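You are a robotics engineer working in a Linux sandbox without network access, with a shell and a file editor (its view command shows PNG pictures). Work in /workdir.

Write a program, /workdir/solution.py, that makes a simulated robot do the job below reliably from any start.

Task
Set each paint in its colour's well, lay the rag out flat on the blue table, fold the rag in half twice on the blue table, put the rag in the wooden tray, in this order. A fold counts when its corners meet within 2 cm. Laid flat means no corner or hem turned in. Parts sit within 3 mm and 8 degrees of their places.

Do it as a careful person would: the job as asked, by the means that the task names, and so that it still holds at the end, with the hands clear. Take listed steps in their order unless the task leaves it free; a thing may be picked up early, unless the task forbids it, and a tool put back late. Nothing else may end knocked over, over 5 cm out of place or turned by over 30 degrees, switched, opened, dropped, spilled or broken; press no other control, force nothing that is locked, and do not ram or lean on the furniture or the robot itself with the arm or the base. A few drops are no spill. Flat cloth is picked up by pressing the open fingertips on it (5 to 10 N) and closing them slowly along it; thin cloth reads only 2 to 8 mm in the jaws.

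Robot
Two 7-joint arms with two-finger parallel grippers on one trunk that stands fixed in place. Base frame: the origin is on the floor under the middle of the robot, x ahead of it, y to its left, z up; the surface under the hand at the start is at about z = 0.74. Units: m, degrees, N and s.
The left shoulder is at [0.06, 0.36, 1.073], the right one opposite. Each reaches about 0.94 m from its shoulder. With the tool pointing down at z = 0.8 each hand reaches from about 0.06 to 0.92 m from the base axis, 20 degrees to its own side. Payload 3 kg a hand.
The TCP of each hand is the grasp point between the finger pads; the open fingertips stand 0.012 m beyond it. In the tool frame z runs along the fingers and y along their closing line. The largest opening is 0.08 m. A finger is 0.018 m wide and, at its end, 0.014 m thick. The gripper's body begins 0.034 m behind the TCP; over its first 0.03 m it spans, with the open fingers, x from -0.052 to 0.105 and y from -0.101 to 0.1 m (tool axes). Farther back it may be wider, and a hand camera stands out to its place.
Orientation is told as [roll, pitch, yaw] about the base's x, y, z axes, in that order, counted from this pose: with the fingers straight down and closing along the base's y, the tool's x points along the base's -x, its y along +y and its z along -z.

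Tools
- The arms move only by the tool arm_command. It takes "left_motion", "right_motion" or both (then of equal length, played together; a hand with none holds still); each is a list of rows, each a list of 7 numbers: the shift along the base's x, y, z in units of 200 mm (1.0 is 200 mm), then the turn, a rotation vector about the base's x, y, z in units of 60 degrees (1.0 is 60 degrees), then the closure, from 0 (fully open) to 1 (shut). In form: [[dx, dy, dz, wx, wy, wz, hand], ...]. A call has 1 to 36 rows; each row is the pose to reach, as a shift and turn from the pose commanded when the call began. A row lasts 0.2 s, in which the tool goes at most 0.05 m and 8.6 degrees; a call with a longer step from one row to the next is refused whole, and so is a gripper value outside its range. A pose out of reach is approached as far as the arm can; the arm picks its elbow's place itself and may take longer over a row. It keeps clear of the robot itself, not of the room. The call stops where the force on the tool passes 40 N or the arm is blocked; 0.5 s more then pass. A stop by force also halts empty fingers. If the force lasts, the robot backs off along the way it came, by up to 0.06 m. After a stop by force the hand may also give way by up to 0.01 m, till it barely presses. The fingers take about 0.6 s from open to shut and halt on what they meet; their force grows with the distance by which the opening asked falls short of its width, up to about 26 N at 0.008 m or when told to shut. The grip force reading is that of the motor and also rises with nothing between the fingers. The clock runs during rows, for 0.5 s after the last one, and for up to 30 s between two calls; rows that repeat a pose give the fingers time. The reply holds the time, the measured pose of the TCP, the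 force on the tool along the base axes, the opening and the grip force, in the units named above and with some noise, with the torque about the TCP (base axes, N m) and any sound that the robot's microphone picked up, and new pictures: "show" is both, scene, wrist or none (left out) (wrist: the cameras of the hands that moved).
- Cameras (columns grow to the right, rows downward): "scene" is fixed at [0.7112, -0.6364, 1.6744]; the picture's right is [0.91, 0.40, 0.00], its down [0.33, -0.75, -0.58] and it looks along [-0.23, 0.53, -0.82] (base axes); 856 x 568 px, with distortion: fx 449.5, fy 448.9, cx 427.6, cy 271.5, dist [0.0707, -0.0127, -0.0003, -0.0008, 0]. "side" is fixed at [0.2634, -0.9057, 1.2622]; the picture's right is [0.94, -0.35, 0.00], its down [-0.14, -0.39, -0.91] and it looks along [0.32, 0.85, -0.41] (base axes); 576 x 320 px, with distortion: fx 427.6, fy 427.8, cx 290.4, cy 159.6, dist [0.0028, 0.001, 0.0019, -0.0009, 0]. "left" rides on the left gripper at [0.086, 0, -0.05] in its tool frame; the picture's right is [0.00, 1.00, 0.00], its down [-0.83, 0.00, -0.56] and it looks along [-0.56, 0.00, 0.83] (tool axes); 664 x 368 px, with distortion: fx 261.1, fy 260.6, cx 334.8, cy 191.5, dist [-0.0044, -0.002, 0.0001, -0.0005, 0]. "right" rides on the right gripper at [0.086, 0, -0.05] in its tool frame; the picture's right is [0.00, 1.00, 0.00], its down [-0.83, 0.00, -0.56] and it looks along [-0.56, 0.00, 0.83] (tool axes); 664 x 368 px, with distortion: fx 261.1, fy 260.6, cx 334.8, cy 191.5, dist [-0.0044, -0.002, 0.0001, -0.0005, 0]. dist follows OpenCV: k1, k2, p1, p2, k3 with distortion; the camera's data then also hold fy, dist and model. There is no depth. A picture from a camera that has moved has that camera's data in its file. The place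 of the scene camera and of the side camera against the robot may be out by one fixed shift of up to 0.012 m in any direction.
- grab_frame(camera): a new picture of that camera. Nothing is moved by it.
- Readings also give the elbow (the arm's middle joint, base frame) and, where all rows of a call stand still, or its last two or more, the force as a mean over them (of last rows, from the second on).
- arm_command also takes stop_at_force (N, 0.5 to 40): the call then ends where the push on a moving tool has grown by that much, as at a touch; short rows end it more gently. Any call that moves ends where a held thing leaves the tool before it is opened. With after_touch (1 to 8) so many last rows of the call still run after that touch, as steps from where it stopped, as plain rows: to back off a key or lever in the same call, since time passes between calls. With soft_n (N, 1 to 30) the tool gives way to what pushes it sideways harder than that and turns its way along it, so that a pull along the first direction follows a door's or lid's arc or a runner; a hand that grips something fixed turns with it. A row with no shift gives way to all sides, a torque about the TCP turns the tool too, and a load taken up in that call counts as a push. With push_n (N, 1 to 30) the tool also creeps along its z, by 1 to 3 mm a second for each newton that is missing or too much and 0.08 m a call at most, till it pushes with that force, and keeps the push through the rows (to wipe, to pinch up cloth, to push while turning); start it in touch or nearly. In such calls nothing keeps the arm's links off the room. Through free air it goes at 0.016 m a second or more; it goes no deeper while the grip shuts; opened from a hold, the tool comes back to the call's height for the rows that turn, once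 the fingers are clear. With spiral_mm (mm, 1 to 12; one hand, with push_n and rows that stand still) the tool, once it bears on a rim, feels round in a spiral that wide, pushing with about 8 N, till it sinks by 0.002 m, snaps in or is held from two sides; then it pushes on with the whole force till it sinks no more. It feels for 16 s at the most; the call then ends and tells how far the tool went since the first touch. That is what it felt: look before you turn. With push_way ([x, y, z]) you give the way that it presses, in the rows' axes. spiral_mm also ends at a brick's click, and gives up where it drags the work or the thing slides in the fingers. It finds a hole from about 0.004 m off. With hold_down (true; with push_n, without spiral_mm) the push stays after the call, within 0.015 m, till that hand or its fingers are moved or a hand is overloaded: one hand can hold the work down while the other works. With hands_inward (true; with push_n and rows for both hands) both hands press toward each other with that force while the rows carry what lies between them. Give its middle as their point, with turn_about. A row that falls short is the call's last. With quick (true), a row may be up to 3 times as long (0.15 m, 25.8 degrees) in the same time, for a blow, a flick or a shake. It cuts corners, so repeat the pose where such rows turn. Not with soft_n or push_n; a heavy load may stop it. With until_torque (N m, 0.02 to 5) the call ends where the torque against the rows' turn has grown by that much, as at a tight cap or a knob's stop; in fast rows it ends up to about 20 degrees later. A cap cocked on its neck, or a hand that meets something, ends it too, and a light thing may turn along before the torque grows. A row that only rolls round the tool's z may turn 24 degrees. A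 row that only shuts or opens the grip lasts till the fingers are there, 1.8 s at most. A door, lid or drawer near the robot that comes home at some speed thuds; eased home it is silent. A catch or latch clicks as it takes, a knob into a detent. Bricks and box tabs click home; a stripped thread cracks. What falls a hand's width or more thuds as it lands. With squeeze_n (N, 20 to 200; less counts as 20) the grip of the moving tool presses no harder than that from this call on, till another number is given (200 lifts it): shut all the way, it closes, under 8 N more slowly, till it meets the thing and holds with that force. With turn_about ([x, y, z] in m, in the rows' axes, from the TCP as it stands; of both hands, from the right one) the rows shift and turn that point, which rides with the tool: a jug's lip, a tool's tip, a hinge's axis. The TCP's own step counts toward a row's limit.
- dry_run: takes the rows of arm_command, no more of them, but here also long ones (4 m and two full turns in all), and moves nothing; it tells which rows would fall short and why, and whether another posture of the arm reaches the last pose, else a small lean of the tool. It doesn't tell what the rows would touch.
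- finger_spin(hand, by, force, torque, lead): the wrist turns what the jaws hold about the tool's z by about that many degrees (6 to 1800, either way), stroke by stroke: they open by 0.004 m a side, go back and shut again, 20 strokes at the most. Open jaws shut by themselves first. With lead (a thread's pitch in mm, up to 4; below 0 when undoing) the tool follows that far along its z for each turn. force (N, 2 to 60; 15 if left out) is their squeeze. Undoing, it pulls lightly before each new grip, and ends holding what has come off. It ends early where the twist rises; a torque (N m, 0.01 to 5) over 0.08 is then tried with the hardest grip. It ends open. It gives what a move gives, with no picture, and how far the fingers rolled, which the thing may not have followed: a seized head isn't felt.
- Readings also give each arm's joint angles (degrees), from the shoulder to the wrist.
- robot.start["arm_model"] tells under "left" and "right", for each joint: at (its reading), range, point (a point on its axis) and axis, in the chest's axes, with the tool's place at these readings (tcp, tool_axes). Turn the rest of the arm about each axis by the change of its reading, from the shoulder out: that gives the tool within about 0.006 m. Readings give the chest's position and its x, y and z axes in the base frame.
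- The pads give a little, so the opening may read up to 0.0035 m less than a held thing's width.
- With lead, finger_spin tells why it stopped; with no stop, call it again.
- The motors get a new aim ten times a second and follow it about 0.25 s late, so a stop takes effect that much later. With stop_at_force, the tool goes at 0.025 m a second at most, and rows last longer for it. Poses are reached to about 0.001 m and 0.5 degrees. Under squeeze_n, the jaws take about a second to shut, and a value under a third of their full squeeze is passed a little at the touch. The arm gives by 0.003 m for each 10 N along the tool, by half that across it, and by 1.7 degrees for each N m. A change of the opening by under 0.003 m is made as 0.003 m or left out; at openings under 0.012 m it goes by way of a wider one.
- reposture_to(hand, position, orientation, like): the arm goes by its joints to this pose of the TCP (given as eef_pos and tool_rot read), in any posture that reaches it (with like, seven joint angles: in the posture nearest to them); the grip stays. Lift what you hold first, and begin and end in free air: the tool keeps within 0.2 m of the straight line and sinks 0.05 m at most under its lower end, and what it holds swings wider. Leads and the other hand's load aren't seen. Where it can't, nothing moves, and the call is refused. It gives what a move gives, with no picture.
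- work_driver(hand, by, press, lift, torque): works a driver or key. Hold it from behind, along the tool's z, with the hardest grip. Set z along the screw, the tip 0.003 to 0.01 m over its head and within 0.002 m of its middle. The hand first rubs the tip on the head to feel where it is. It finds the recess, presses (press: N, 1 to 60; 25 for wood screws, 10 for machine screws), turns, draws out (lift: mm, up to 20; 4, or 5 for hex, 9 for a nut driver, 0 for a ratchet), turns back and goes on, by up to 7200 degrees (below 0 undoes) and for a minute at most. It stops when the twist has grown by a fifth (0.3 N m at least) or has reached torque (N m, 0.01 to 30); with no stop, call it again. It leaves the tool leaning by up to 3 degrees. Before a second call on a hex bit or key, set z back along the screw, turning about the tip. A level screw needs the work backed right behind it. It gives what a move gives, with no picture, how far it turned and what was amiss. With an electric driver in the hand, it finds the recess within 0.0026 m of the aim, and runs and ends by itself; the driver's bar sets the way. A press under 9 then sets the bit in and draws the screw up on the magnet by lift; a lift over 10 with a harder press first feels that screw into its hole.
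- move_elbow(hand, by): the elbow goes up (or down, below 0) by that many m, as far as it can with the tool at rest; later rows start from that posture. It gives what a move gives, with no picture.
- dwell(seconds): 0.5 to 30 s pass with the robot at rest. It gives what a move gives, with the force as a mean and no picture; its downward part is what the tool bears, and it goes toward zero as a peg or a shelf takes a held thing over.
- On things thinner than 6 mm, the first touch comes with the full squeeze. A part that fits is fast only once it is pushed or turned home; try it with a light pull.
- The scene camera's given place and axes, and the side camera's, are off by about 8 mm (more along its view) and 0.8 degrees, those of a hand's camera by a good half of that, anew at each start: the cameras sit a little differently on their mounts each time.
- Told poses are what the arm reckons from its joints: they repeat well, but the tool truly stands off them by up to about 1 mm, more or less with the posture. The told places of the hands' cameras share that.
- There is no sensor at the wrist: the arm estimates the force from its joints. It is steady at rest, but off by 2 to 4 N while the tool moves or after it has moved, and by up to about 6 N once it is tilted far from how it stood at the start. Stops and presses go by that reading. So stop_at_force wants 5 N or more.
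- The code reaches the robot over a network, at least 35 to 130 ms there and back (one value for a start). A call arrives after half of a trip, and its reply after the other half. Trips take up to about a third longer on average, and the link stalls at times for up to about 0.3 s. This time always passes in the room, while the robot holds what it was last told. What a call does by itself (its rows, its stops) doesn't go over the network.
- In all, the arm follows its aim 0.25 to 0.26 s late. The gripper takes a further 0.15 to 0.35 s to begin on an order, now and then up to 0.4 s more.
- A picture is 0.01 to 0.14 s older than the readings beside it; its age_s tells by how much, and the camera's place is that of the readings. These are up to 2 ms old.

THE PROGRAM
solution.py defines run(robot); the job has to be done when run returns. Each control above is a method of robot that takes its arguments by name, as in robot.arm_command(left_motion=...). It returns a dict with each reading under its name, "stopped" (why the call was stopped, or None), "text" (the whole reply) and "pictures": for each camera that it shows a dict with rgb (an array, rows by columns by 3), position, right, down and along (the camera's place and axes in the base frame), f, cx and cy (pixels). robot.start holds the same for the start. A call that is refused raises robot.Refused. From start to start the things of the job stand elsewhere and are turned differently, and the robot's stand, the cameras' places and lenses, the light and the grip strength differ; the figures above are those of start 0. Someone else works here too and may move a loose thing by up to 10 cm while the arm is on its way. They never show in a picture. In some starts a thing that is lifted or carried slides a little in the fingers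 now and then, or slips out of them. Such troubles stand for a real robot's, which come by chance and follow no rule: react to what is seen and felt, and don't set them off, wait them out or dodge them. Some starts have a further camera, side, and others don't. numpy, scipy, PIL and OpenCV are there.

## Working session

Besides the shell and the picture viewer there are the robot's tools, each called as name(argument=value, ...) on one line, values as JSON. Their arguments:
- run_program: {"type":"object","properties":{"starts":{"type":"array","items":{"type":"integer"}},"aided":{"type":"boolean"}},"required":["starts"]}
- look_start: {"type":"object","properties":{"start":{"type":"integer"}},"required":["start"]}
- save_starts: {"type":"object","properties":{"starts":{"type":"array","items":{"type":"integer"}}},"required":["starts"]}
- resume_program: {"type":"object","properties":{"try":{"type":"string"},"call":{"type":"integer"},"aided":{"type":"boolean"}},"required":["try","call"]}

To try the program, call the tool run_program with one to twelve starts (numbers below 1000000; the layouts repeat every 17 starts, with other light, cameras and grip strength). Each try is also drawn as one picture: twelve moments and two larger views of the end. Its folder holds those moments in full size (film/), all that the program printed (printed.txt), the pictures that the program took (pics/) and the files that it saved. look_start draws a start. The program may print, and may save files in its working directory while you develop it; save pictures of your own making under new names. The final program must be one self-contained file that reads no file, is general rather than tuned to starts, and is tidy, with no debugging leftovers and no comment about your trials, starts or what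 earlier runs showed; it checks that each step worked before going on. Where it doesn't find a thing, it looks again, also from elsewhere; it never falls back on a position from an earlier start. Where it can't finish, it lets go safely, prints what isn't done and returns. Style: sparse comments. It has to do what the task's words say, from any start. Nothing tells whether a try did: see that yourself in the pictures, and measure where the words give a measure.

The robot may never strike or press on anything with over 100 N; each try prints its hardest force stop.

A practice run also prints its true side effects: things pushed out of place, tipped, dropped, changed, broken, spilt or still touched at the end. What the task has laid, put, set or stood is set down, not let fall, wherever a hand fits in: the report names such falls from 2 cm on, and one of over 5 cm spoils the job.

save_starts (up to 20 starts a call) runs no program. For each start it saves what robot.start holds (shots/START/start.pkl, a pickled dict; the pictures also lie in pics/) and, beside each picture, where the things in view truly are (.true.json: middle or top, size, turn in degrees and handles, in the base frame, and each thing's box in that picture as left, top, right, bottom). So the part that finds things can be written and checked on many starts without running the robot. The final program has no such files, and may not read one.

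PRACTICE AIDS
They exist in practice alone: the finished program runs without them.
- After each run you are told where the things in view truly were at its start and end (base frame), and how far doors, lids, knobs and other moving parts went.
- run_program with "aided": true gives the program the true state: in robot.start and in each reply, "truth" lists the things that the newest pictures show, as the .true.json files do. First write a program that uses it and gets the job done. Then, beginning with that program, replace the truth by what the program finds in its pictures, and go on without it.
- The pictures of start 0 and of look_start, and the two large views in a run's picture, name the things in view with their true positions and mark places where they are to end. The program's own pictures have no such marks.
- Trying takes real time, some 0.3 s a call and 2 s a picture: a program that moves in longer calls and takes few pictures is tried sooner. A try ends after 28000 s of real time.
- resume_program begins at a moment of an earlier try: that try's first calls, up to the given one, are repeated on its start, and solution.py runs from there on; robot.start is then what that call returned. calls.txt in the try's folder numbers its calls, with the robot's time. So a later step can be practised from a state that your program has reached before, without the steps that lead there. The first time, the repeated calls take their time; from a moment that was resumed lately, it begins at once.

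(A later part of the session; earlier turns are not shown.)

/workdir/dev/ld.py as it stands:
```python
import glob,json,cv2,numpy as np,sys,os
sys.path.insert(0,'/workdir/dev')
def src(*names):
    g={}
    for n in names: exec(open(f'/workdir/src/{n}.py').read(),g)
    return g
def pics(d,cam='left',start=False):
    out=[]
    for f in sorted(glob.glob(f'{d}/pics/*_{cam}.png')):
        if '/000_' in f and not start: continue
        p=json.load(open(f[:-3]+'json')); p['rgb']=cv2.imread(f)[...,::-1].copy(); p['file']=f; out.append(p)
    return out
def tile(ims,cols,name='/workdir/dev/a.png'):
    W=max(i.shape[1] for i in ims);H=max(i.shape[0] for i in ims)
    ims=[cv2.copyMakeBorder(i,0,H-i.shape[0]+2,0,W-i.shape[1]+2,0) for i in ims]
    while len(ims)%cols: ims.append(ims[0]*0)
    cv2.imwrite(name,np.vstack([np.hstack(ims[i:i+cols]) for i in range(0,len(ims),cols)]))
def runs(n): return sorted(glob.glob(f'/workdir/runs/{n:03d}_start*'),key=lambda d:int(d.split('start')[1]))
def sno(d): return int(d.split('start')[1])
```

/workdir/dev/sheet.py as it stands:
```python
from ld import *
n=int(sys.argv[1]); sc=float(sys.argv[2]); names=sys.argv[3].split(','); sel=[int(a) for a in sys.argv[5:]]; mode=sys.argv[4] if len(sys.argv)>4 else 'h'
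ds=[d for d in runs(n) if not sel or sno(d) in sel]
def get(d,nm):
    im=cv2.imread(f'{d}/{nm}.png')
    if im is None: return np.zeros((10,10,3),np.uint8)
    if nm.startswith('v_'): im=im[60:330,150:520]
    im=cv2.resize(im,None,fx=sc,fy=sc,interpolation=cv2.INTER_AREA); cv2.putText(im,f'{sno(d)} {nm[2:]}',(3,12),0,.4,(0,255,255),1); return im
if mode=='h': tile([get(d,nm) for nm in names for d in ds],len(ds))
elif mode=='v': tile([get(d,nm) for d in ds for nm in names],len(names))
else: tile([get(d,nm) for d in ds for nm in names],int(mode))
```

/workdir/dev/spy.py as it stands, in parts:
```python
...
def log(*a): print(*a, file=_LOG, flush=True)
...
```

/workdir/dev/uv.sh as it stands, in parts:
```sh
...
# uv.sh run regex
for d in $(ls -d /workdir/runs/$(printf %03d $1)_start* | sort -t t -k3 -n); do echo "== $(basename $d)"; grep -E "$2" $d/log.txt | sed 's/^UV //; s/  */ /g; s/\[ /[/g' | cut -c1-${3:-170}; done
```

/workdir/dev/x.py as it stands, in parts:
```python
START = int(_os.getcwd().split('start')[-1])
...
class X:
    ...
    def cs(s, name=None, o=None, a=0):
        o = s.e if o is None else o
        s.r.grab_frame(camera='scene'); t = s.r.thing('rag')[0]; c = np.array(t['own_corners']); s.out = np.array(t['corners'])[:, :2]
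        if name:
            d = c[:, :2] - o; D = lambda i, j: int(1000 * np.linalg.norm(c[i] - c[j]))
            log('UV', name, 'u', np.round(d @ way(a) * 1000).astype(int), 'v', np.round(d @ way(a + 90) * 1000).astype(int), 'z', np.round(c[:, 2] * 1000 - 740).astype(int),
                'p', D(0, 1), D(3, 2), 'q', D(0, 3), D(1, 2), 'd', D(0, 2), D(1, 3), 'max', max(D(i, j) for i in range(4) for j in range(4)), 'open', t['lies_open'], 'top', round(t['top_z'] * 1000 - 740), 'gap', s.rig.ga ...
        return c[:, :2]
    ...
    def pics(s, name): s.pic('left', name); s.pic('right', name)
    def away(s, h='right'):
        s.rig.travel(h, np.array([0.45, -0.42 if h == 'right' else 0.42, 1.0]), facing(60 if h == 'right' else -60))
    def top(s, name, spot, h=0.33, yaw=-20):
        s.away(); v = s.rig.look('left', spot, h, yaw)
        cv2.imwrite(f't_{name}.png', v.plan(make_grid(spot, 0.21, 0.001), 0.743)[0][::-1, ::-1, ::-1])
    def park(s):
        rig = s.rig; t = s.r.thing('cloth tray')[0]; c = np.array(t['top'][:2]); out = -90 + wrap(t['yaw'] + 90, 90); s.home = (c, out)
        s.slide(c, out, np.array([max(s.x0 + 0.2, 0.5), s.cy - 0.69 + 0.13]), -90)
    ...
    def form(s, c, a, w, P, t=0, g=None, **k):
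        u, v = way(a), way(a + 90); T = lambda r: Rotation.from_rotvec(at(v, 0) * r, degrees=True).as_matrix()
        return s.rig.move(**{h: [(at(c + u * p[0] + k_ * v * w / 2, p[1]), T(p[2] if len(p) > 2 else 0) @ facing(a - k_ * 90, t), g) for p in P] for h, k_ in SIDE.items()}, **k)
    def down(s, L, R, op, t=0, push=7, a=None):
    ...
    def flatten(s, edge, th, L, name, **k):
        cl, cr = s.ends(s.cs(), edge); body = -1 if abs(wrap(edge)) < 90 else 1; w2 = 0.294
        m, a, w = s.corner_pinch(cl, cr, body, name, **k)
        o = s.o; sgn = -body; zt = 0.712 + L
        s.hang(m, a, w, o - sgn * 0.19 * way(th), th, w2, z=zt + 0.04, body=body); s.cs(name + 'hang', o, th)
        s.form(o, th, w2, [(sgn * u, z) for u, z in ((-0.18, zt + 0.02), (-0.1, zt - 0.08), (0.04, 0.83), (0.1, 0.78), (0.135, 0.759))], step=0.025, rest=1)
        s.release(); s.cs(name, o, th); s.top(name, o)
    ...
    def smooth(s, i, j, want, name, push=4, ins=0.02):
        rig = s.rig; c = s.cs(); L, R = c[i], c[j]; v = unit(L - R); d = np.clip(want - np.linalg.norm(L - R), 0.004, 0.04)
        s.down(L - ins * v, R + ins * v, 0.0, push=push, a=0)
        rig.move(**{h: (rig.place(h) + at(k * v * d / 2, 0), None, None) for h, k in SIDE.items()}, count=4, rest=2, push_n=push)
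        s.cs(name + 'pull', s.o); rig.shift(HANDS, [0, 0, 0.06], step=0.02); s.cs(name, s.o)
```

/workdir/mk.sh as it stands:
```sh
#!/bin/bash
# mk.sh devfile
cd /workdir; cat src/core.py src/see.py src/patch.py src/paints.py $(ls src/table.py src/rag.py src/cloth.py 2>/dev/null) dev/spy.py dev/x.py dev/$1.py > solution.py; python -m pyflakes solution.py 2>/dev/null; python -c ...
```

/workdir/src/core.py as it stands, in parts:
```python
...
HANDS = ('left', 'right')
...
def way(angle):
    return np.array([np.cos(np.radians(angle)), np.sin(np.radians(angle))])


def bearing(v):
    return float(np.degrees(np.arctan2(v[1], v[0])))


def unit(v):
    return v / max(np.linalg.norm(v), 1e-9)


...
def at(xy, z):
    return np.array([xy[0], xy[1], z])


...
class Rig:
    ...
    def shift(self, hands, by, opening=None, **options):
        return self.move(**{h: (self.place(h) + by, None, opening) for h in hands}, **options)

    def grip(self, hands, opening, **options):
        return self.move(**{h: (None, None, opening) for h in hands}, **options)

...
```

```bash
cd /workdir && for s in 6 40 57 91 108 159 176; do echo == $s; grep -E 'UV F2(down|gath|shut)' runs/039_start$s/log.txt | sed 's/^UV //; s/  */ /g; s/\[ /[/g' | cut -c1-70; done; python dev/sheet.py 39 0.8 t_F1,t_F2 h 40 108 176 159
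```

```text
== 6
F2down u [-158 159 158 -159] v [-83 -73 -64 -57] z [1 6 1 1] p 317 317
F2gath u [-144 143 143 -144] v [-85 -76 -66 -64] z [1 6 1 1] p 287 287
F2shut u [-141 145 146 -142] v [-88 -58 -49 -67] z [1 6 1 1] p 287 288
== 40
F2down u [-159 155 158 -158] v [-80 -80 -72 -70] z [1 6 2 1] p 313 316
F2gath u [-148 144 148 -146] v [-78 -79 -71 -68] z [1 7 2 1] p 292 294
F2shut u [-145 144 147 -144] v [-68 -75 -66 -59] z [1 6 2 1] p 289 291
== 57
F2down u [-153 144 157 -145] v [-74 -57 -78 -60] z [1 6 13 1] p 298 30
F2gath u [-141 133 141 -140] v [-73 -61 -83 -66] z [1 6 13 1] p 274 28
F2shut u [-136 134 144 -140] v [-67 -61 -82 -64] z [5 6 13 1] p 270 28
== 91
F2down u [-169 150 166 -149] v [-61 -74 -73 -88] z [1 9 7 6] p 319 316
F2gath u [-158 138 154 -137] v [-59 -75 -74 -86] z [1 9 7 6] p 296 292
F2shut u [-143 126 145 -135] v [-73 -75 -74 -88] z [1 9 8 6] p 268 280
== 108
F2down u [-160 158 161 -159] v [-74 -72 -69 -68] z [2 8 4 1] p 318 319
F2gath u [-147 145 147 -145] v [-74 -73 -70 -68] z [2 8 3 1] p 291 292
F2shut u [-143 141 145 -140] v [-62 -69 -68 -57] z [2 9 5 1] p 284 285
== 159
F2down u [-161 154 162 -154] v [-61 -71 -66 -73] z [1 9 4 1] p 316 315
F2gath u [-148 138 148 -139] v [-62 -71 -67 -74] z [1 9 5 1] p 286 286
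F2shut u [-139 129 146 -135] v [-55 -64 -56 -65] z [2 8 3 1] p 268 280
== 176
F2down u [-160 159 159 -159] v [-73 -73 -70 -69] z [3 7 3 1] p 319 318
F2gath u [-147 146 147 -146] v [-74 -75 -71 -69] z [3 7 3 1] p 292 292
F2shut u [-145 121 126 -144] v [-65 -92 -87 -60] z [3 6 2 1] p 266 271
```

View /workdir/dev/a.png

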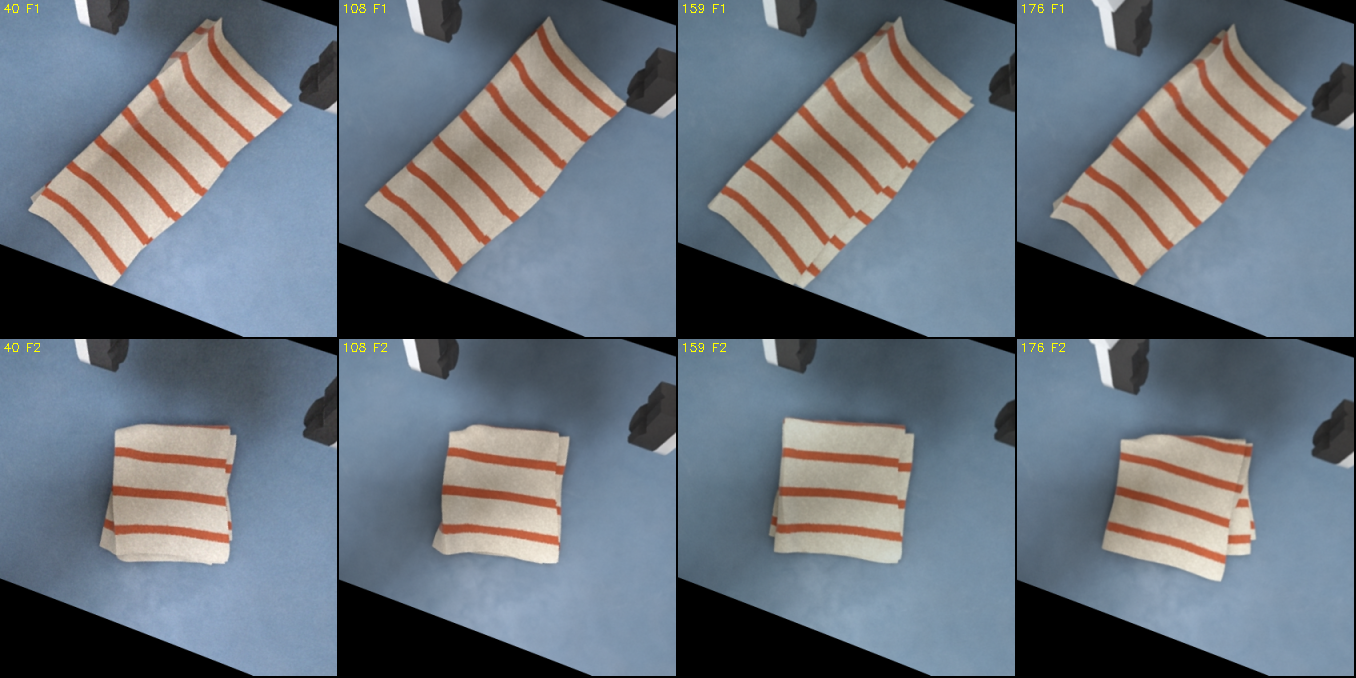

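```bash
cd /workdir
for s in 40 108 159; do grep -E 'UV F1(down|gath|shut|hang|laid)' runs/039_start$s/log.txt | sed 's/^UV //; s/  */ /g; s/\[ /[/g' | cut -c1-70; done; grep -A3 -E '^#(86|90|92|93|94|107) ' runs/039_start108/log.txt | cut -c1-130
cat >> dev/x.py <<'E'
    def ridge(s, L, R, op, stop, n, t=0, lift=0.004, push=8):
        rig = s.rig; m, a, w = s.down(L, R, op, t, push); s.cs(n + 'down', m, a)
        rig.shift(HANDS, [1e-5, 0, 0], stop, count=max(2, int((op - stop) / 0.007)), push_n=push); s.cs(n + 'gath', m, a); s.pics(n + 'gath')
        if lift:
            rig.shift(HANDS, [0, 0, lift + 0.005]); rig.grip(HANDS, 0, squeeze_n=26)
        else: rig.grip(HANDS, 0, squeeze_n=26, push_n=push)
        s.cs(n + 'shut', m, a); s.pics(n + 'shut')
        s.form(m, a, w, [(0, 0.83), (0, 0.935)], t, step=0.025)
        return w
    def lay(s, c0, th, w, n, t=0, sgn=-1, roll=45, hi=0, iron=0):
        rig = s.rig; F = lambda P: [(sgn * u, z, sgn * r) for u, z, r in P]
        s.form(c0, th, w, F([(-0.13, 0.925, roll)]), t, step=0.03, rest=2); s.cs(n + 'hang', c0, th); s.pics(n + 'hang')
        P = [(-0.11, 0.891, roll), (-0.04, 0.878, roll), (0.015, 0.845, roll), (0.048, 0.815, min(roll, 45))]
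        P += [(0.058, 0.80, 40)] if hi else [(0.056, 0.79, 27), (0.06, 0.768, 10)]
        s.form(c0, th, w, F(P), t, step=0.02, rest=1); s.cs(n + 'laid', c0, th)
        rig.grip(HANDS, 0.026); rig.shift(HANDS, at(sgn * 0.02 * way(th), 0.045), step=0.02)
        c = s.cs(n, c0, th)
        if iron:
            for ww in (w, 0.15)[:iron]:
                s.form(c0, th, ww, F([(0.055, 0.80, 0), (0.055, 0.778, 0), (0.066, 0.768, 0), (0.072, 0.7555, 0), (0.072, 0.79, 0)]), t or -4, g=0.0, step=0.012)
            c = s.cs(n + 'iron', c0, th)
        s.top(n, c0, 0.28); return c
E
cat > dev/q3.py <<'E'

def run(robot):
    x = X(robot); rig = x.rig; k = START // 17 % 12
    x.away('left'); x.park()
    x.flatten(0, 0, 0.32, 'A')
    x.smooth(3, 1, 0.454, 'S1'); x.smooth(0, 2, 0.452, 'S2')
    c = x.cs(); L, R = (c[0] + c[3]) / 2, (c[1] + c[2]) / 2; v = unit(L - R)
    op, stop, lift = [(0.068, 0.013, 0), (0.058, 0.024, 0.002)][k % 2]
    hi, iron = [(0, 0), (0, 2), (1, 0)][k % 3]; log('VAR', op, hi, iron)
    w = x.ridge(L - 0.016 * v, R + 0.016 * v, op, stop, 'F1', lift=lift)
    c = x.lay(x.o + [0, 0.03], 45, w, 'F1', roll=40, hi=hi, iron=iron)
    i = np.argsort(c @ way(-45)); S = c.mean(0); u = unit(c[i[2:]].sum(0) - c[i[:2]].sum(0)); v = way(bearing(u) + 90)
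    W = np.sort((x.out - S) @ v)[:2].mean(); h = min(((c[0] + c[1]) / 2 - S) @ v, ((c[2] + c[3]) / 2 - S) @ v)
    op, stop, lift = [(0.06, 0.034, 0.007), (0.052, 0.026, 0.004), (0.052, 0.024, 0)][k // 4]; log('VAR', op, stop, lift, W, h)
    w = x.ridge(S + (h - 0.014) * v, S + (W + 0.02) * v, op, stop, 'F2', t=-12, lift=lift)
    x.lay(x.o, 0, w, 'F2', t=-12, roll=55)
E
./mk.sh q3
```

```text
F1down u [-159 -159 158 157] v [159 -161 -159 161] z [1 4 1 6] p 320 3
F1gath u [-130 -131 130 132] v [162 -159 -162 159] z [1 4 1 6] p 321 3
F1shut u [-125 -128 127 126] v [162 -159 -162 160] z [1 4 1 6] p 321 3
F1hang u [-105 -124 -115 -98] v [161 -157 -162 156] z [74 74 73 74] p 
F1laid u [-54 -52 -45 -46] v [161 -160 -162 159] z [1 7 2 1] p 320 321
F1down u [-159 -159 152 157] v [157 -159 -158 160] z [1 4 2 1] p 316 3
F1gath u [-130 -131 126 130] v [160 -160 -161 159] z [1 4 1 1] p 320 3
F1shut u [-125 -127 125 123] v [161 -159 -161 160] z [1 4 1 1] p 320 3
F1hang u [-99 -131 -118 -99] v [160 -156 -161 157] z [75 74 76 79] p 3
F1laid u [-52 -50 -47 -46] v [159 -159 -162 158] z [2 8 4 1] p 318 319
F1down u [-159 -158 156 155] v [156 -161 -155 160] z [1 5 2 7] p 317 3
F1gath u [-130 -132 130 130] v [160 -160 -160 160] z [1 4 1 7] p 320 3
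F1shut u [-125 -127 125 126] v [160 -159 -160 159] z [1 4 1 7] p 319 3
F1hang u [-112 -128 -117 -107] v [160 -155 -163 151] z [85 78 78 59] p
F1laid u [-52 -51 -43 -64] v [157 -158 -166 149] z [1 9 4 1] p 315 316
#86 t=136.5 (9s) 2 push_n=8
    l [0.6558, 0.0833, 0.7559] [0.0, -12.0, -135.0] F=[1.6, 3.3, 8.7] gap=0.0657 gf=0.3 q=[7, 50, 17, 95, -3, 42, -113]
    r [0.5775, 0.0066, 0.7563] [0.0, -11.9, 44.6] F=[-0.7, -1.9, 6.0] gap=0.0664 gf=0.0 q=[25, 42, 9, 114, -13, 14, -1]
#87 pic scene
--
#90 t=140.1 (29s) 4 push_n=8
    l [0.6561, 0.0826, 0.7558] [0.2, -11.8, -134.9] F=[1.5, 0.3, 8.4] gap=0.0394 gf=0.0 q=[8, 50, 17, 95, -4, 41, -113]
    r [0.5784, 0.0075, 0.7565] [-0.1, -12.2, 45.0] F=[0.5, -0.9, 7.5] gap=0.0383 gf=1.4 q=[25, 42, 9, 114, -14, 13, -1]
#91 pic scene
--
#92 t=141.5 (11s) 1 
    l [0.6549, 0.0833, 0.7603] [0.2, -12.0, -134.9] F=[2.1, 0.7, -2.1] gap=0.0398 gf=0.0 q=[7, 49, 18, 96, -3, 42, -113]
    r [0.5783, 0.0068, 0.7612] [-0.1, -12.1, 45.0] F=[0.3, -1.2, -0.8] gap=0.041 gf=0.0 q=[25, 41, 9, 114, -13, 14, -1]
#93 t=148.3 (48s) 4 
    l [0.6549, 0.0833, 0.7606] [0.2, -12.0, -134.9] F=[2.0, 0.7, -1.8] gap=0.0133 gf=0.3 q=[7, 49, 18, 96, -3, 42, -113]
    r [0.5783, 0.0069, 0.7613] [-0.1, -12.1, 45.0] F=[0.5, -1.2, -0.6] gap=0.013 gf=0.0 q=[25, 41, 9, 114, -13, 14, -1]
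#94 t=154.2 (50s) 3 squeeze_n=26
    l [0.6549, 0.0832, 0.7607] [0.2, -12.0, -134.9] F=[1.8, 0.4, -1.6] gap=0.007 gf=10.6 q=[7, 49, 18, 96, -3, 42, -113]
    r [0.5783, 0.0069, 0.7613] [-0.1, -12.1, 44.9] F=[0.7, -0.9, -0.6] gap=0.0056 gf=4.6 q=[25, 41, 9, 114, -13, 14, -1]
#95 pic scene
--
#107 t=175.6 (91s) 3 
    l [0.6749, 0.0545, 0.7736] [-15.4, -11.7, -87.2] F=[2.0, -1.4, -0.6] gap=0.0304 gf=0.1 q=[12, 54, 13, 82, 7, 55, -72]
    r [0.6752, -0.0547, 0.7739] [15.1, -11.6, 87.0] F=[-0.9, -0.1, 0.2] gap=0.0301 gf=0.0 q=[6, 55, 21, 83, -1, 54, -68]
#108 t=176.9 (7s) 4 
```

run_program(starts=[6,23,40,57,74,91,108,125,142,159,176,193], aided=true)

```text
start 6: the program ran to its end; ended at 161 s after 119 calls; force stops 0; side effects: cloth tray was pushed out of place; picture: runs/041_start6/film.png
truly, at the start (base frame, m): enamel palette middle [0.499, 0.372, 0.745], turned 59.0 degrees; paint pan middle [0.314, 0.455, 0.751], turned -86.0 degrees; paint pan middle [0.321, 0.362, 0.751], turned -81.0 degrees; paint pan middle [0.307, 0.547, 0.751], turned -91.0 degrees; paint pan middle [0.31, 0.501, 0.751], turned -81.0 degrees; paint pan middle [0.317, 0.408, 0.751], turned -91.0 degrees; rag middle [0.467, 0.144, 0.75], its own corners [[0.326, 0.244, 0.741], [0.329, 0.07, 0.744], [0.614, 0.023, 0.741], [0.604, 0.235, 0.741]], 59% lying open; blue table top [0.595, 0.14, 0.74], turned 90.0 degrees; cloth tray top [0.512, -0.154, 0.745], turned -74.0 degrees; wooden tray middle [0.512, -0.154, 0.755], turned -74.0 degrees; grey paint tray middle [0.314, 0.455, 0.745], turned -86.0 degrees
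truly, at the end (base frame, m): enamel palette middle [0.499, 0.372, 0.745], turned 59.0 degrees; paint pan middle [0.314, 0.455, 0.751], turned -86.0 degrees; paint pan middle [0.321, 0.362, 0.751], turned -81.0 degrees; paint pan middle [0.307, 0.547, 0.751], turned -91.0 degrees; paint pan middle [0.31, 0.501, 0.751], turned -81.0 degrees; paint pan middle [0.317, 0.408, 0.751], turned -91.0 degrees; rag middle [0.673, -0.008, 0.755], its own corners [[0.723, 0.076, 0.741], [0.725, 0.062, 0.742], [0.726, 0.071, 0.746], [0.707, 0.076, 0.745]], 19% lying open; blue table top [0.595, 0.14, 0.74], turned 90.0 degrees; cloth tray top [0.499, -0.418, 0.745], turned -90.0 degrees; wooden tray middle [0.499, -0.418, 0.755], turned -90.0 degrees

start 23: the program ran to its end; ended at 163 s after 123 calls; force stops 0; side effects: cloth tray was pushed out of place; picture: runs/041_start23/film.png
truly, at the start (base frame, m): enamel palette middle [0.499, 0.372, 0.745], turned 59.0 degrees; paint pan middle [0.314, 0.455, 0.751], turned -86.0 degrees; paint pan middle [0.32, 0.362, 0.751], turned -81.0 degrees; paint pan middle [0.307, 0.548, 0.751], turned -91.0 degrees; paint pan middle [0.31, 0.501, 0.751], turned -81.0 degrees; paint pan middle [0.317, 0.409, 0.751], turned -91.0 degrees; rag middle [0.467, 0.144, 0.75], its own corners [[0.325, 0.244, 0.741], [0.329, 0.07, 0.744], [0.614, 0.023, 0.741], [0.604, 0.236, 0.741]], 59% lying open; blue table top [0.595, 0.14, 0.74], turned 90.0 degrees; cloth tray top [0.512, -0.154, 0.745], turned -74.0 degrees; wooden tray middle [0.512, -0.154, 0.755], turned -74.0 degrees; grey paint tray middle [0.314, 0.455, 0.745], turned -86.0 degrees
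truly, at the end (base frame, m): enamel palette middle [0.499, 0.372, 0.745], turned 59.0 degrees; paint pan middle [0.314, 0.455, 0.751], turned -86.0 degrees; paint pan middle [0.32, 0.362, 0.751], turned -81.0 degrees; paint pan middle [0.307, 0.548, 0.751], turned -91.0 degrees; paint pan middle [0.31, 0.501, 0.751], turned -81.0 degrees; paint pan middle [0.317, 0.409, 0.751], turned -91.0 degrees; rag middle [0.675, 0.005, 0.753], its own corners [[0.743, 0.078, 0.741], [0.743, 0.061, 0.742], [0.746, 0.064, 0.742], [0.721, 0.076, 0.743]], 21% lying open; blue table top [0.595, 0.14, 0.74], turned 90.0 degrees; cloth tray top [0.501, -0.418, 0.745], turned -90.0 degrees; wooden tray middle [0.501, -0.418, 0.755], turned -90.0 degrees

start 40: the program ran to its end; ended at 151 s after 119 calls; force stops 0; side effects: cloth tray was pushed out of place; picture: runs/041_start40/film.png
truly, at the start (base frame, m): enamel palette middle [0.499, 0.372, 0.745], turned 59.0 degrees; paint pan middle [0.314, 0.455, 0.751], turned -86.0 degrees; paint pan middle [0.32, 0.362, 0.751], turned -81.0 degrees; paint pan middle [0.307, 0.548, 0.751], turned -91.0 degrees; paint pan middle [0.31, 0.501, 0.751], turned -81.0 degrees; paint pan middle [0.317, 0.409, 0.751], turned -91.0 degrees; rag middle [0.467, 0.144, 0.75], its own corners [[0.325, 0.244, 0.741], [0.329, 0.07, 0.744], [0.614, 0.023, 0.741], [0.604, 0.236, 0.741]], 59% lying open; blue table top [0.595, 0.14, 0.74], turned 90.0 degrees; cloth tray top [0.512, -0.154, 0.745], turned -74.0 degrees; wooden tray middle [0.512, -0.154, 0.755], turned -74.0 degrees; grey paint tray middle [0.314, 0.455, 0.745], turned -86.0 degrees
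truly, at the end (base frame, m): enamel palette middle [0.499, 0.372, 0.745], turned 59.0 degrees; paint pan middle [0.314, 0.455, 0.751], turned -86.0 degrees; paint pan middle [0.32, 0.362, 0.751], turned -81.0 degrees; paint pan middle [0.307, 0.548, 0.751], turned -91.0 degrees; paint pan middle [0.31, 0.501, 0.751], turned -81.0 degrees; paint pan middle [0.317, 0.409, 0.751], turned -91.0 degrees; rag middle [0.7, 0.01, 0.755], its own corners [[0.719, 0.041, 0.741], [0.718, 0.062, 0.741], [0.74, 0.095, 0.741], [0.692, 0.084, 0.741]], 21% lying open; blue table top [0.595, 0.14, 0.74], turned 90.0 degrees; cloth tray top [0.501, -0.418, 0.745], turned -90.0 degrees; wooden tray middle [0.501, -0.418, 0.755], turned -90.0 degrees

start 57: the program ran to its end; ended at 158 s after 120 calls; force stops 0; side effects: cloth tray was pushed out of place; picture: runs/041_start57/film.png
truly, at the start (base frame, m): enamel palette middle [0.499, 0.372, 0.745], turned 59.0 degrees; paint pan middle [0.314, 0.455, 0.751], turned -86.0 degrees; paint pan middle [0.321, 0.362, 0.751], turned -81.0 degrees; paint pan middle [0.307, 0.547, 0.751], turned -91.0 degrees; paint pan middle [0.31, 0.501, 0.751], turned -81.0 degrees; paint pan middle [0.317, 0.408, 0.751], turned -91.0 degrees; rag middle [0.467, 0.144, 0.75], its own corners [[0.326, 0.244, 0.741], [0.329, 0.07, 0.744], [0.614, 0.023, 0.741], [0.604, 0.235, 0.741]], 59% lying open; blue table top [0.595, 0.14, 0.74], turned 90.0 degrees; cloth tray top [0.512, -0.154, 0.745], turned -74.0 degrees; wooden tray middle [0.512, -0.154, 0.755], turned -74.0 degrees; grey paint tray middle [0.314, 0.455, 0.745], turned -86.0 degrees
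truly, at the end (base frame, m): enamel palette middle [0.499, 0.372, 0.745], turned 59.0 degrees; paint pan middle [0.314, 0.455, 0.751], turned -86.0 degrees; paint pan middle [0.321, 0.362, 0.751], turned -81.0 degrees; paint pan middle [0.307, 0.547, 0.751], turned -91.0 degrees; paint pan middle [0.31, 0.501, 0.751], turned -81.0 degrees; paint pan middle [0.317, 0.408, 0.751], turned -91.0 degrees; rag middle [0.683, 0.01, 0.751], its own corners [[0.731, 0.085, 0.741], [0.751, 0.059, 0.741], [0.779, 0.058, 0.745], [0.712, 0.08, 0.741]], 26% lying open; blue table top [0.595, 0.14, 0.74], turned 90.0 degrees; cloth tray top [0.499, -0.419, 0.745], turned -90.0 degrees; wooden tray middle [0.499, -0.419, 0.755], turned -90.0 degrees

start 74: the program ran to its end; ended at 158 s after 122 calls; force stops 0; side effects: cloth tray was pushed out of place; picture: runs/041_start74/film.png
truly, at the start (base frame, m): enamel palette middle [0.499, 0.372, 0.745], turned 59.0 degrees; paint pan middle [0.314, 0.455, 0.751], turned -86.0 degrees; paint pan middle [0.321, 0.362, 0.751], turned -81.0 degrees; paint pan middle [0.307, 0.547, 0.751], turned -91.0 degrees; paint pan middle [0.31, 0.501, 0.751], turned -81.0 degrees; paint pan middle [0.317, 0.408, 0.751], turned -91.0 degrees; rag middle [0.467, 0.144, 0.75], its own corners [[0.326, 0.244, 0.741], [0.329, 0.07, 0.744], [0.614, 0.023, 0.741], [0.604, 0.235, 0.741]], 59% lying open; blue table top [0.595, 0.14, 0.74], turned 90.0 degrees; cloth tray top [0.512, -0.154, 0.745], turned -74.0 degrees; wooden tray middle [0.512, -0.154, 0.755], turned -74.0 degrees; grey paint tray middle [0.314, 0.455, 0.745], turned -86.0 degrees
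truly, at the end (base frame, m): enamel palette middle [0.499, 0.372, 0.745], turned 59.0 degrees; paint pan middle [0.314, 0.455, 0.751], turned -86.0 degrees; paint pan middle [0.321, 0.362, 0.751], turned -81.0 degrees; paint pan middle [0.307, 0.547, 0.751], turned -91.0 degrees; paint pan middle [0.31, 0.501, 0.751], turned -81.0 degrees; paint pan middle [0.317, 0.408, 0.751], turned -91.0 degrees; rag middle [0.688, 0.014, 0.758], its own corners [[0.736, -0.055, 0.741], [0.756, -0.044, 0.741], [0.701, 0.079, 0.741], [0.699, 0.089, 0.742]], 23% lying open; blue table top [0.595, 0.14, 0.74], turned 90.0 degrees; cloth tray top [0.5, -0.418, 0.745], turned -90.0 degrees; wooden tray middle [0.5, -0.418, 0.755], turned -90.0 degrees

start 91: the program ran to its end; ended at 158 s after 120 calls; force stops 0; side effects: cloth tray was pushed out of place; picture: runs/041_start91/film.png
truly, at the start (base frame, m): enamel palette middle [0.499, 0.372, 0.745], turned 59.0 degrees; paint pan middle [0.314, 0.455, 0.751], turned -86.0 degrees; paint pan middle [0.32, 0.362, 0.751], turned -81.0 degrees; paint pan middle [0.307, 0.548, 0.751], turned -91.0 degrees; paint pan middle [0.31, 0.501, 0.751], turned -81.0 degrees; paint pan middle [0.317, 0.409, 0.751], turned -91.0 degrees; rag middle [0.467, 0.144, 0.75], its own corners [[0.325, 0.244, 0.741], [0.329, 0.07, 0.744], [0.614, 0.023, 0.741], [0.604, 0.236, 0.741]], 59% lying open; blue table top [0.595, 0.14, 0.74], turned 90.0 degrees; cloth tray top [0.512, -0.154, 0.745], turned -74.0 degrees; wooden tray middle [0.512, -0.154, 0.755], turned -74.0 degrees; grey paint tray middle [0.314, 0.455, 0.745], turned -86.0 degrees
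truly, at the end (base frame, m): enamel palette middle [0.499, 0.372, 0.745], turned 59.0 degrees; paint pan middle [0.314, 0.455, 0.751], turned -86.0 degrees; paint pan middle [0.32, 0.362, 0.751], turned -81.0 degrees; paint pan middle [0.307, 0.548, 0.751], turned -91.0 degrees; paint pan middle [0.31, 0.501, 0.751], turned -81.0 degrees; paint pan middle [0.317, 0.409, 0.751], turned -91.0 degrees; rag middle [0.68, 0.048, 0.754], its own corners [[0.607, 0.203, 0.741], [0.762, -0.012, 0.741], [0.728, 0.102, 0.741], [0.735, 0.074, 0.741]], 32% lying open; blue table top [0.595, 0.14, 0.74], turned 90.0 degrees; cloth tray top [0.502, -0.418, 0.745], turned -90.0 degrees; wooden tray middle [0.502, -0.418, 0.755], turned -90.0 degrees

start 108: the program ran to its end; ended at 159 s after 119 calls; force stops 0; side effects: cloth tray was pushed out of place; picture: runs/041_start108/film.png
truly, at the start (base frame, m): enamel palette middle [0.499, 0.372, 0.745], turned 59.0 degrees; paint pan middle [0.314, 0.455, 0.751], turned -86.0 degrees; paint pan middle [0.32, 0.362, 0.751], turned -81.0 degrees; paint pan middle [0.307, 0.548, 0.751], turned -91.0 degrees; paint pan middle [0.31, 0.501, 0.751], turned -81.0 degrees; paint pan middle [0.317, 0.409, 0.751], turned -91.0 degrees; rag middle [0.467, 0.144, 0.75], its own corners [[0.325, 0.244, 0.741], [0.329, 0.07, 0.744], [0.614, 0.023, 0.741], [0.604, 0.236, 0.741]], 59% lying open; blue table top [0.595, 0.14, 0.74], turned 90.0 degrees; cloth tray top [0.512, -0.154, 0.745], turned -74.0 degrees; wooden tray middle [0.512, -0.154, 0.755], turned -74.0 degrees; grey paint tray middle [0.314, 0.455, 0.745], turned -86.0 degrees
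truly, at the end (base frame, m): enamel palette middle [0.499, 0.372, 0.745], turned 59.0 degrees; paint pan middle [0.314, 0.455, 0.751], turned -86.0 degrees; paint pan middle [0.32, 0.362, 0.751], turned -81.0 degrees; paint pan middle [0.307, 0.548, 0.751], turned -91.0 degrees; paint pan middle [0.31, 0.501, 0.751], turned -81.0 degrees; paint pan middle [0.317, 0.409, 0.751], turned -91.0 degrees; rag middle [0.652, 0.016, 0.748], its own corners [[0.762, 0.031, 0.741], [0.731, 0.067, 0.741], [0.746, 0.08, 0.741], [0.725, 0.089, 0.742]], 30% lying open; blue table top [0.595, 0.14, 0.74], turned 90.0 degrees; cloth tray top [0.5, -0.419, 0.745], turned -90.0 degrees; wooden tray middle [0.5, -0.419, 0.755], turned -90.0 degrees

start 125: the program ran to its end; ended at 164 s after 123 calls; force stops 0; side effects: cloth tray was pushed out of place; picture: runs/041_start125/film.png
truly, at the start (base frame, m): enamel palette middle [0.499, 0.372, 0.745], turned 59.0 degrees; paint pan middle [0.314, 0.455, 0.751], turned -86.0 degrees; paint pan middle [0.32, 0.362, 0.751], turned -81.0 degrees; paint pan middle [0.307, 0.548, 0.751], turned -91.0 degrees; paint pan middle [0.31, 0.501, 0.751], turned -81.0 degrees; paint pan middle [0.317, 0.409, 0.751], turned -91.0 degrees; rag middle [0.467, 0.144, 0.75], its own corners [[0.325, 0.244, 0.741], [0.329, 0.07, 0.744], [0.614, 0.023, 0.741], [0.604, 0.236, 0.741]], 59% lying open; blue table top [0.595, 0.14, 0.74], turned 90.0 degrees; cloth tray top [0.512, -0.154, 0.745], turned -74.0 degrees; wooden tray middle [0.512, -0.154, 0.755], turned -74.0 degrees; grey paint tray middle [0.314, 0.455, 0.745], turned -86.0 degrees
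truly, at the end (base frame, m): enamel palette middle [0.499, 0.372, 0.745], turned 59.0 degrees; paint pan middle [0.314, 0.455, 0.751], turned -86.0 degrees; paint pan middle [0.32, 0.362, 0.751], turned -81.0 degrees; paint pan middle [0.307, 0.548, 0.751], turned -91.0 degrees; paint pan middle [0.31, 0.501, 0.751], turned -81.0 degrees; paint pan middle [0.317, 0.409, 0.751], turned -91.0 degrees; rag middle [0.689, -0.006, 0.756], its own corners [[0.734, 0.068, 0.741], [0.752, 0.052, 0.755], [0.755, 0.057, 0.76], [0.703, 0.058, 0.741]], 22% lying open; blue table top [0.595, 0.14, 0.74], turned 90.0 degrees; cloth tray top [0.5, -0.418, 0.745], turned -90.0 degrees; wooden tray middle [0.5, -0.418, 0.755], turned -90.0 degrees

start 142: the program ran to its end; ended at 168 s after 118 calls; force stops 0; side effects: cloth tray was pushed out of place; picture: runs/041_start142/film.png
truly, at the start (base frame, m): enamel palette middle [0.499, 0.372, 0.745], turned 59.0 degrees; paint pan middle [0.314, 0.455, 0.751], turned -86.0 degrees; paint pan middle [0.32, 0.362, 0.751], turned -81.0 degrees; paint pan middle [0.307, 0.548, 0.751], turned -91.0 degrees; paint pan middle [0.31, 0.501, 0.751], turned -81.0 degrees; paint pan middle [0.317, 0.409, 0.751], turned -91.0 degrees; rag middle [0.467, 0.144, 0.75], its own corners [[0.325, 0.244, 0.741], [0.329, 0.07, 0.744], [0.614, 0.023, 0.741], [0.604, 0.236, 0.741]], 59% lying open; blue table top [0.595, 0.14, 0.74], turned 90.0 degrees; cloth tray top [0.512, -0.154, 0.745], turned -74.0 degrees; wooden tray middle [0.512, -0.154, 0.755], turned -74.0 degrees; grey paint tray middle [0.314, 0.455, 0.745], turned -86.0 degrees
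truly, at the end (base frame, m): enamel palette middle [0.499, 0.372, 0.745], turned 59.0 degrees; paint pan middle [0.314, 0.455, 0.751], turned -86.0 degrees; paint pan middle [0.32, 0.362, 0.751], turned -81.0 degrees; paint pan middle [0.307, 0.548, 0.751], turned -91.0 degrees; paint pan middle [0.31, 0.501, 0.751], turned -81.0 degrees; paint pan middle [0.317, 0.409, 0.751], turned -91.0 degrees; rag middle [0.675, -0.019, 0.762], its own corners [[0.724, -0.019, 0.745], [0.748, -0.035, 0.741], [0.707, 0.084, 0.749], [0.697, 0.084, 0.741]], 24% lying open; blue table top [0.595, 0.14, 0.74], turned 90.0 degrees; cloth tray top [0.5, -0.419, 0.745], turned -90.0 degrees; wooden tray middle [0.5, -0.419, 0.755], turned -90.0 degrees

start 159: the program ran to its end; ended at 150 s after 119 calls; force stops 0; side effects: cloth tray was pushed out of place; picture: runs/041_start159/film.png
truly, at the start (base frame, m): enamel palette middle [0.499, 0.372, 0.745], turned 59.0 degrees; paint pan middle [0.314, 0.455, 0.751], turned -86.0 degrees; paint pan middle [0.32, 0.362, 0.751], turned -81.0 degrees; paint pan middle [0.307, 0.548, 0.751], turned -91.0 degrees; paint pan middle [0.31, 0.501, 0.751], turned -81.0 degrees; paint pan middle [0.317, 0.409, 0.751], turned -91.0 degrees; rag middle [0.467, 0.144, 0.75], its own corners [[0.325, 0.244, 0.741], [0.329, 0.07, 0.744], [0.614, 0.023, 0.741], [0.604, 0.236, 0.741]], 59% lying open; blue table top [0.595, 0.14, 0.74], turned 90.0 degrees; cloth tray top [0.512, -0.154, 0.745], turned -74.0 degrees; wooden tray middle [0.512, -0.154, 0.755], turned -74.0 degrees; grey paint tray middle [0.314, 0.455, 0.745], turned -86.0 degrees
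truly, at the end (base frame, m): enamel palette middle [0.499, 0.372, 0.745], turned 59.0 degrees; paint pan middle [0.314, 0.455, 0.751], turned -86.0 degrees; paint pan middle [0.32, 0.362, 0.751], turned -81.0 degrees; paint pan middle [0.307, 0.548, 0.751], turned -91.0 degrees; paint pan middle [0.31, 0.501, 0.751], turned -81.0 degrees; paint pan middle [0.317, 0.409, 0.751], turned -91.0 degrees; rag middle [0.674, -0.015, 0.758], its own corners [[0.697, -0.027, 0.744], [0.77, 0.009, 0.741], [0.739, 0.09, 0.741], [0.672, 0.067, 0.741]], 26% lying open; blue table top [0.595, 0.14, 0.74], turned 90.0 degrees; cloth tray top [0.5, -0.418, 0.745], turned -90.0 degrees; wooden tray middle [0.5, -0.418, 0.755], turned -90.0 degrees

start 176: the program ran to its end; ended at 167 s after 121 calls; force stops 0; side effects: cloth tray was pushed out of place; picture: runs/041_start176/film.png
truly, at the start (base frame, m): enamel palette middle [0.499, 0.372, 0.745], turned 59.0 degrees; paint pan middle [0.314, 0.455, 0.751], turned -86.0 degrees; paint pan middle [0.321, 0.362, 0.751], turned -81.0 degrees; paint pan middle [0.307, 0.547, 0.751], turned -91.0 degrees; paint pan middle [0.31, 0.501, 0.751], turned -81.0 degrees; paint pan middle [0.317, 0.408, 0.751], turned -91.0 degrees; rag middle [0.467, 0.144, 0.75], its own corners [[0.326, 0.244, 0.741], [0.329, 0.07, 0.744], [0.614, 0.023, 0.741], [0.604, 0.235, 0.741]], 59% lying open; blue table top [0.595, 0.14, 0.74], turned 90.0 degrees; cloth tray top [0.512, -0.154, 0.745], turned -74.0 degrees; wooden tray middle [0.512, -0.154, 0.755], turned -74.0 degrees; grey paint tray middle [0.314, 0.455, 0.745], turned -86.0 degrees
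truly, at the end (base frame, m): enamel palette middle [0.499, 0.372, 0.745], turned 59.0 degrees; paint pan middle [0.314, 0.455, 0.751], turned -86.0 degrees; paint pan middle [0.321, 0.362, 0.751], turned -81.0 degrees; paint pan middle [0.307, 0.547, 0.751], turned -91.0 degrees; paint pan middle [0.31, 0.501, 0.751], turned -81.0 degrees; paint pan middle [0.317, 0.408, 0.751], turned -91.0 degrees; rag middle [0.698, 0.002, 0.76], its own corners [[0.716, 0.058, 0.741], [0.72, 0.054, 0.741], [0.734, 0.072, 0.744], [0.677, 0.094, 0.741]], 18% lying open; blue table top [0.595, 0.14, 0.74], turned 90.0 degrees; cloth tray top [0.5, -0.417, 0.745], turned -90.0 degrees; wooden tray middle [0.5, -0.417, 0.755], turned -90.0 degrees

start 193: the program ran to its end; ended at 169 s after 119 calls; force stops 0; side effects: cloth tray was pushed out of place; picture: runs/041_start193/film.png
truly, at the start (base frame, m): enamel palette middle [0.499, 0.372, 0.745], turned 59.0 degrees; paint pan middle [0.314, 0.455, 0.751], turned -86.0 degrees; paint pan middle [0.32, 0.362, 0.751], turned -81.0 degrees; paint pan middle [0.307, 0.548, 0.751], turned -91.0 degrees; paint pan middle [0.31, 0.501, 0.751], turned -81.0 degrees; paint pan middle [0.317, 0.409, 0.751], turned -91.0 degrees; rag middle [0.467, 0.144, 0.75], its own corners [[0.325, 0.244, 0.741], [0.329, 0.07, 0.744], [0.614, 0.023, 0.741], [0.604, 0.236, 0.741]], 59% lying open; blue table top [0.595, 0.14, 0.74], turned 90.0 degrees; cloth tray top [0.512, -0.154, 0.745], turned -74.0 degrees; wooden tray middle [0.512, -0.154, 0.755], turned -74.0 degrees; grey paint tray middle [0.314, 0.455, 0.745], turned -86.0 degrees
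truly, at the end (base frame, m): enamel palette middle [0.499, 0.372, 0.745], turned 59.0 degrees; paint pan middle [0.314, 0.455, 0.751], turned -86.0 degrees; paint pan middle [0.32, 0.362, 0.751], turned -81.0 degrees; paint pan middle [0.307, 0.548, 0.751], turned -91.0 degrees; paint pan middle [0.31, 0.501, 0.751], turned -81.0 degrees; paint pan middle [0.317, 0.409, 0.751], turned -91.0 degrees; rag middle [0.703, -0.032, 0.768], its own corners [[0.712, -0.132, 0.744], [0.779, -0.057, 0.741], [0.718, 0.07, 0.741], [0.695, 0.055, 0.741]], 25% lying open; blue table top [0.595, 0.14, 0.74], turned 90.0 degrees; cloth tray top [0.5, -0.419, 0.745], turned -90.0 degrees; wooden tray middle [0.5, -0.419, 0.755], turned -90.0 degrees
```

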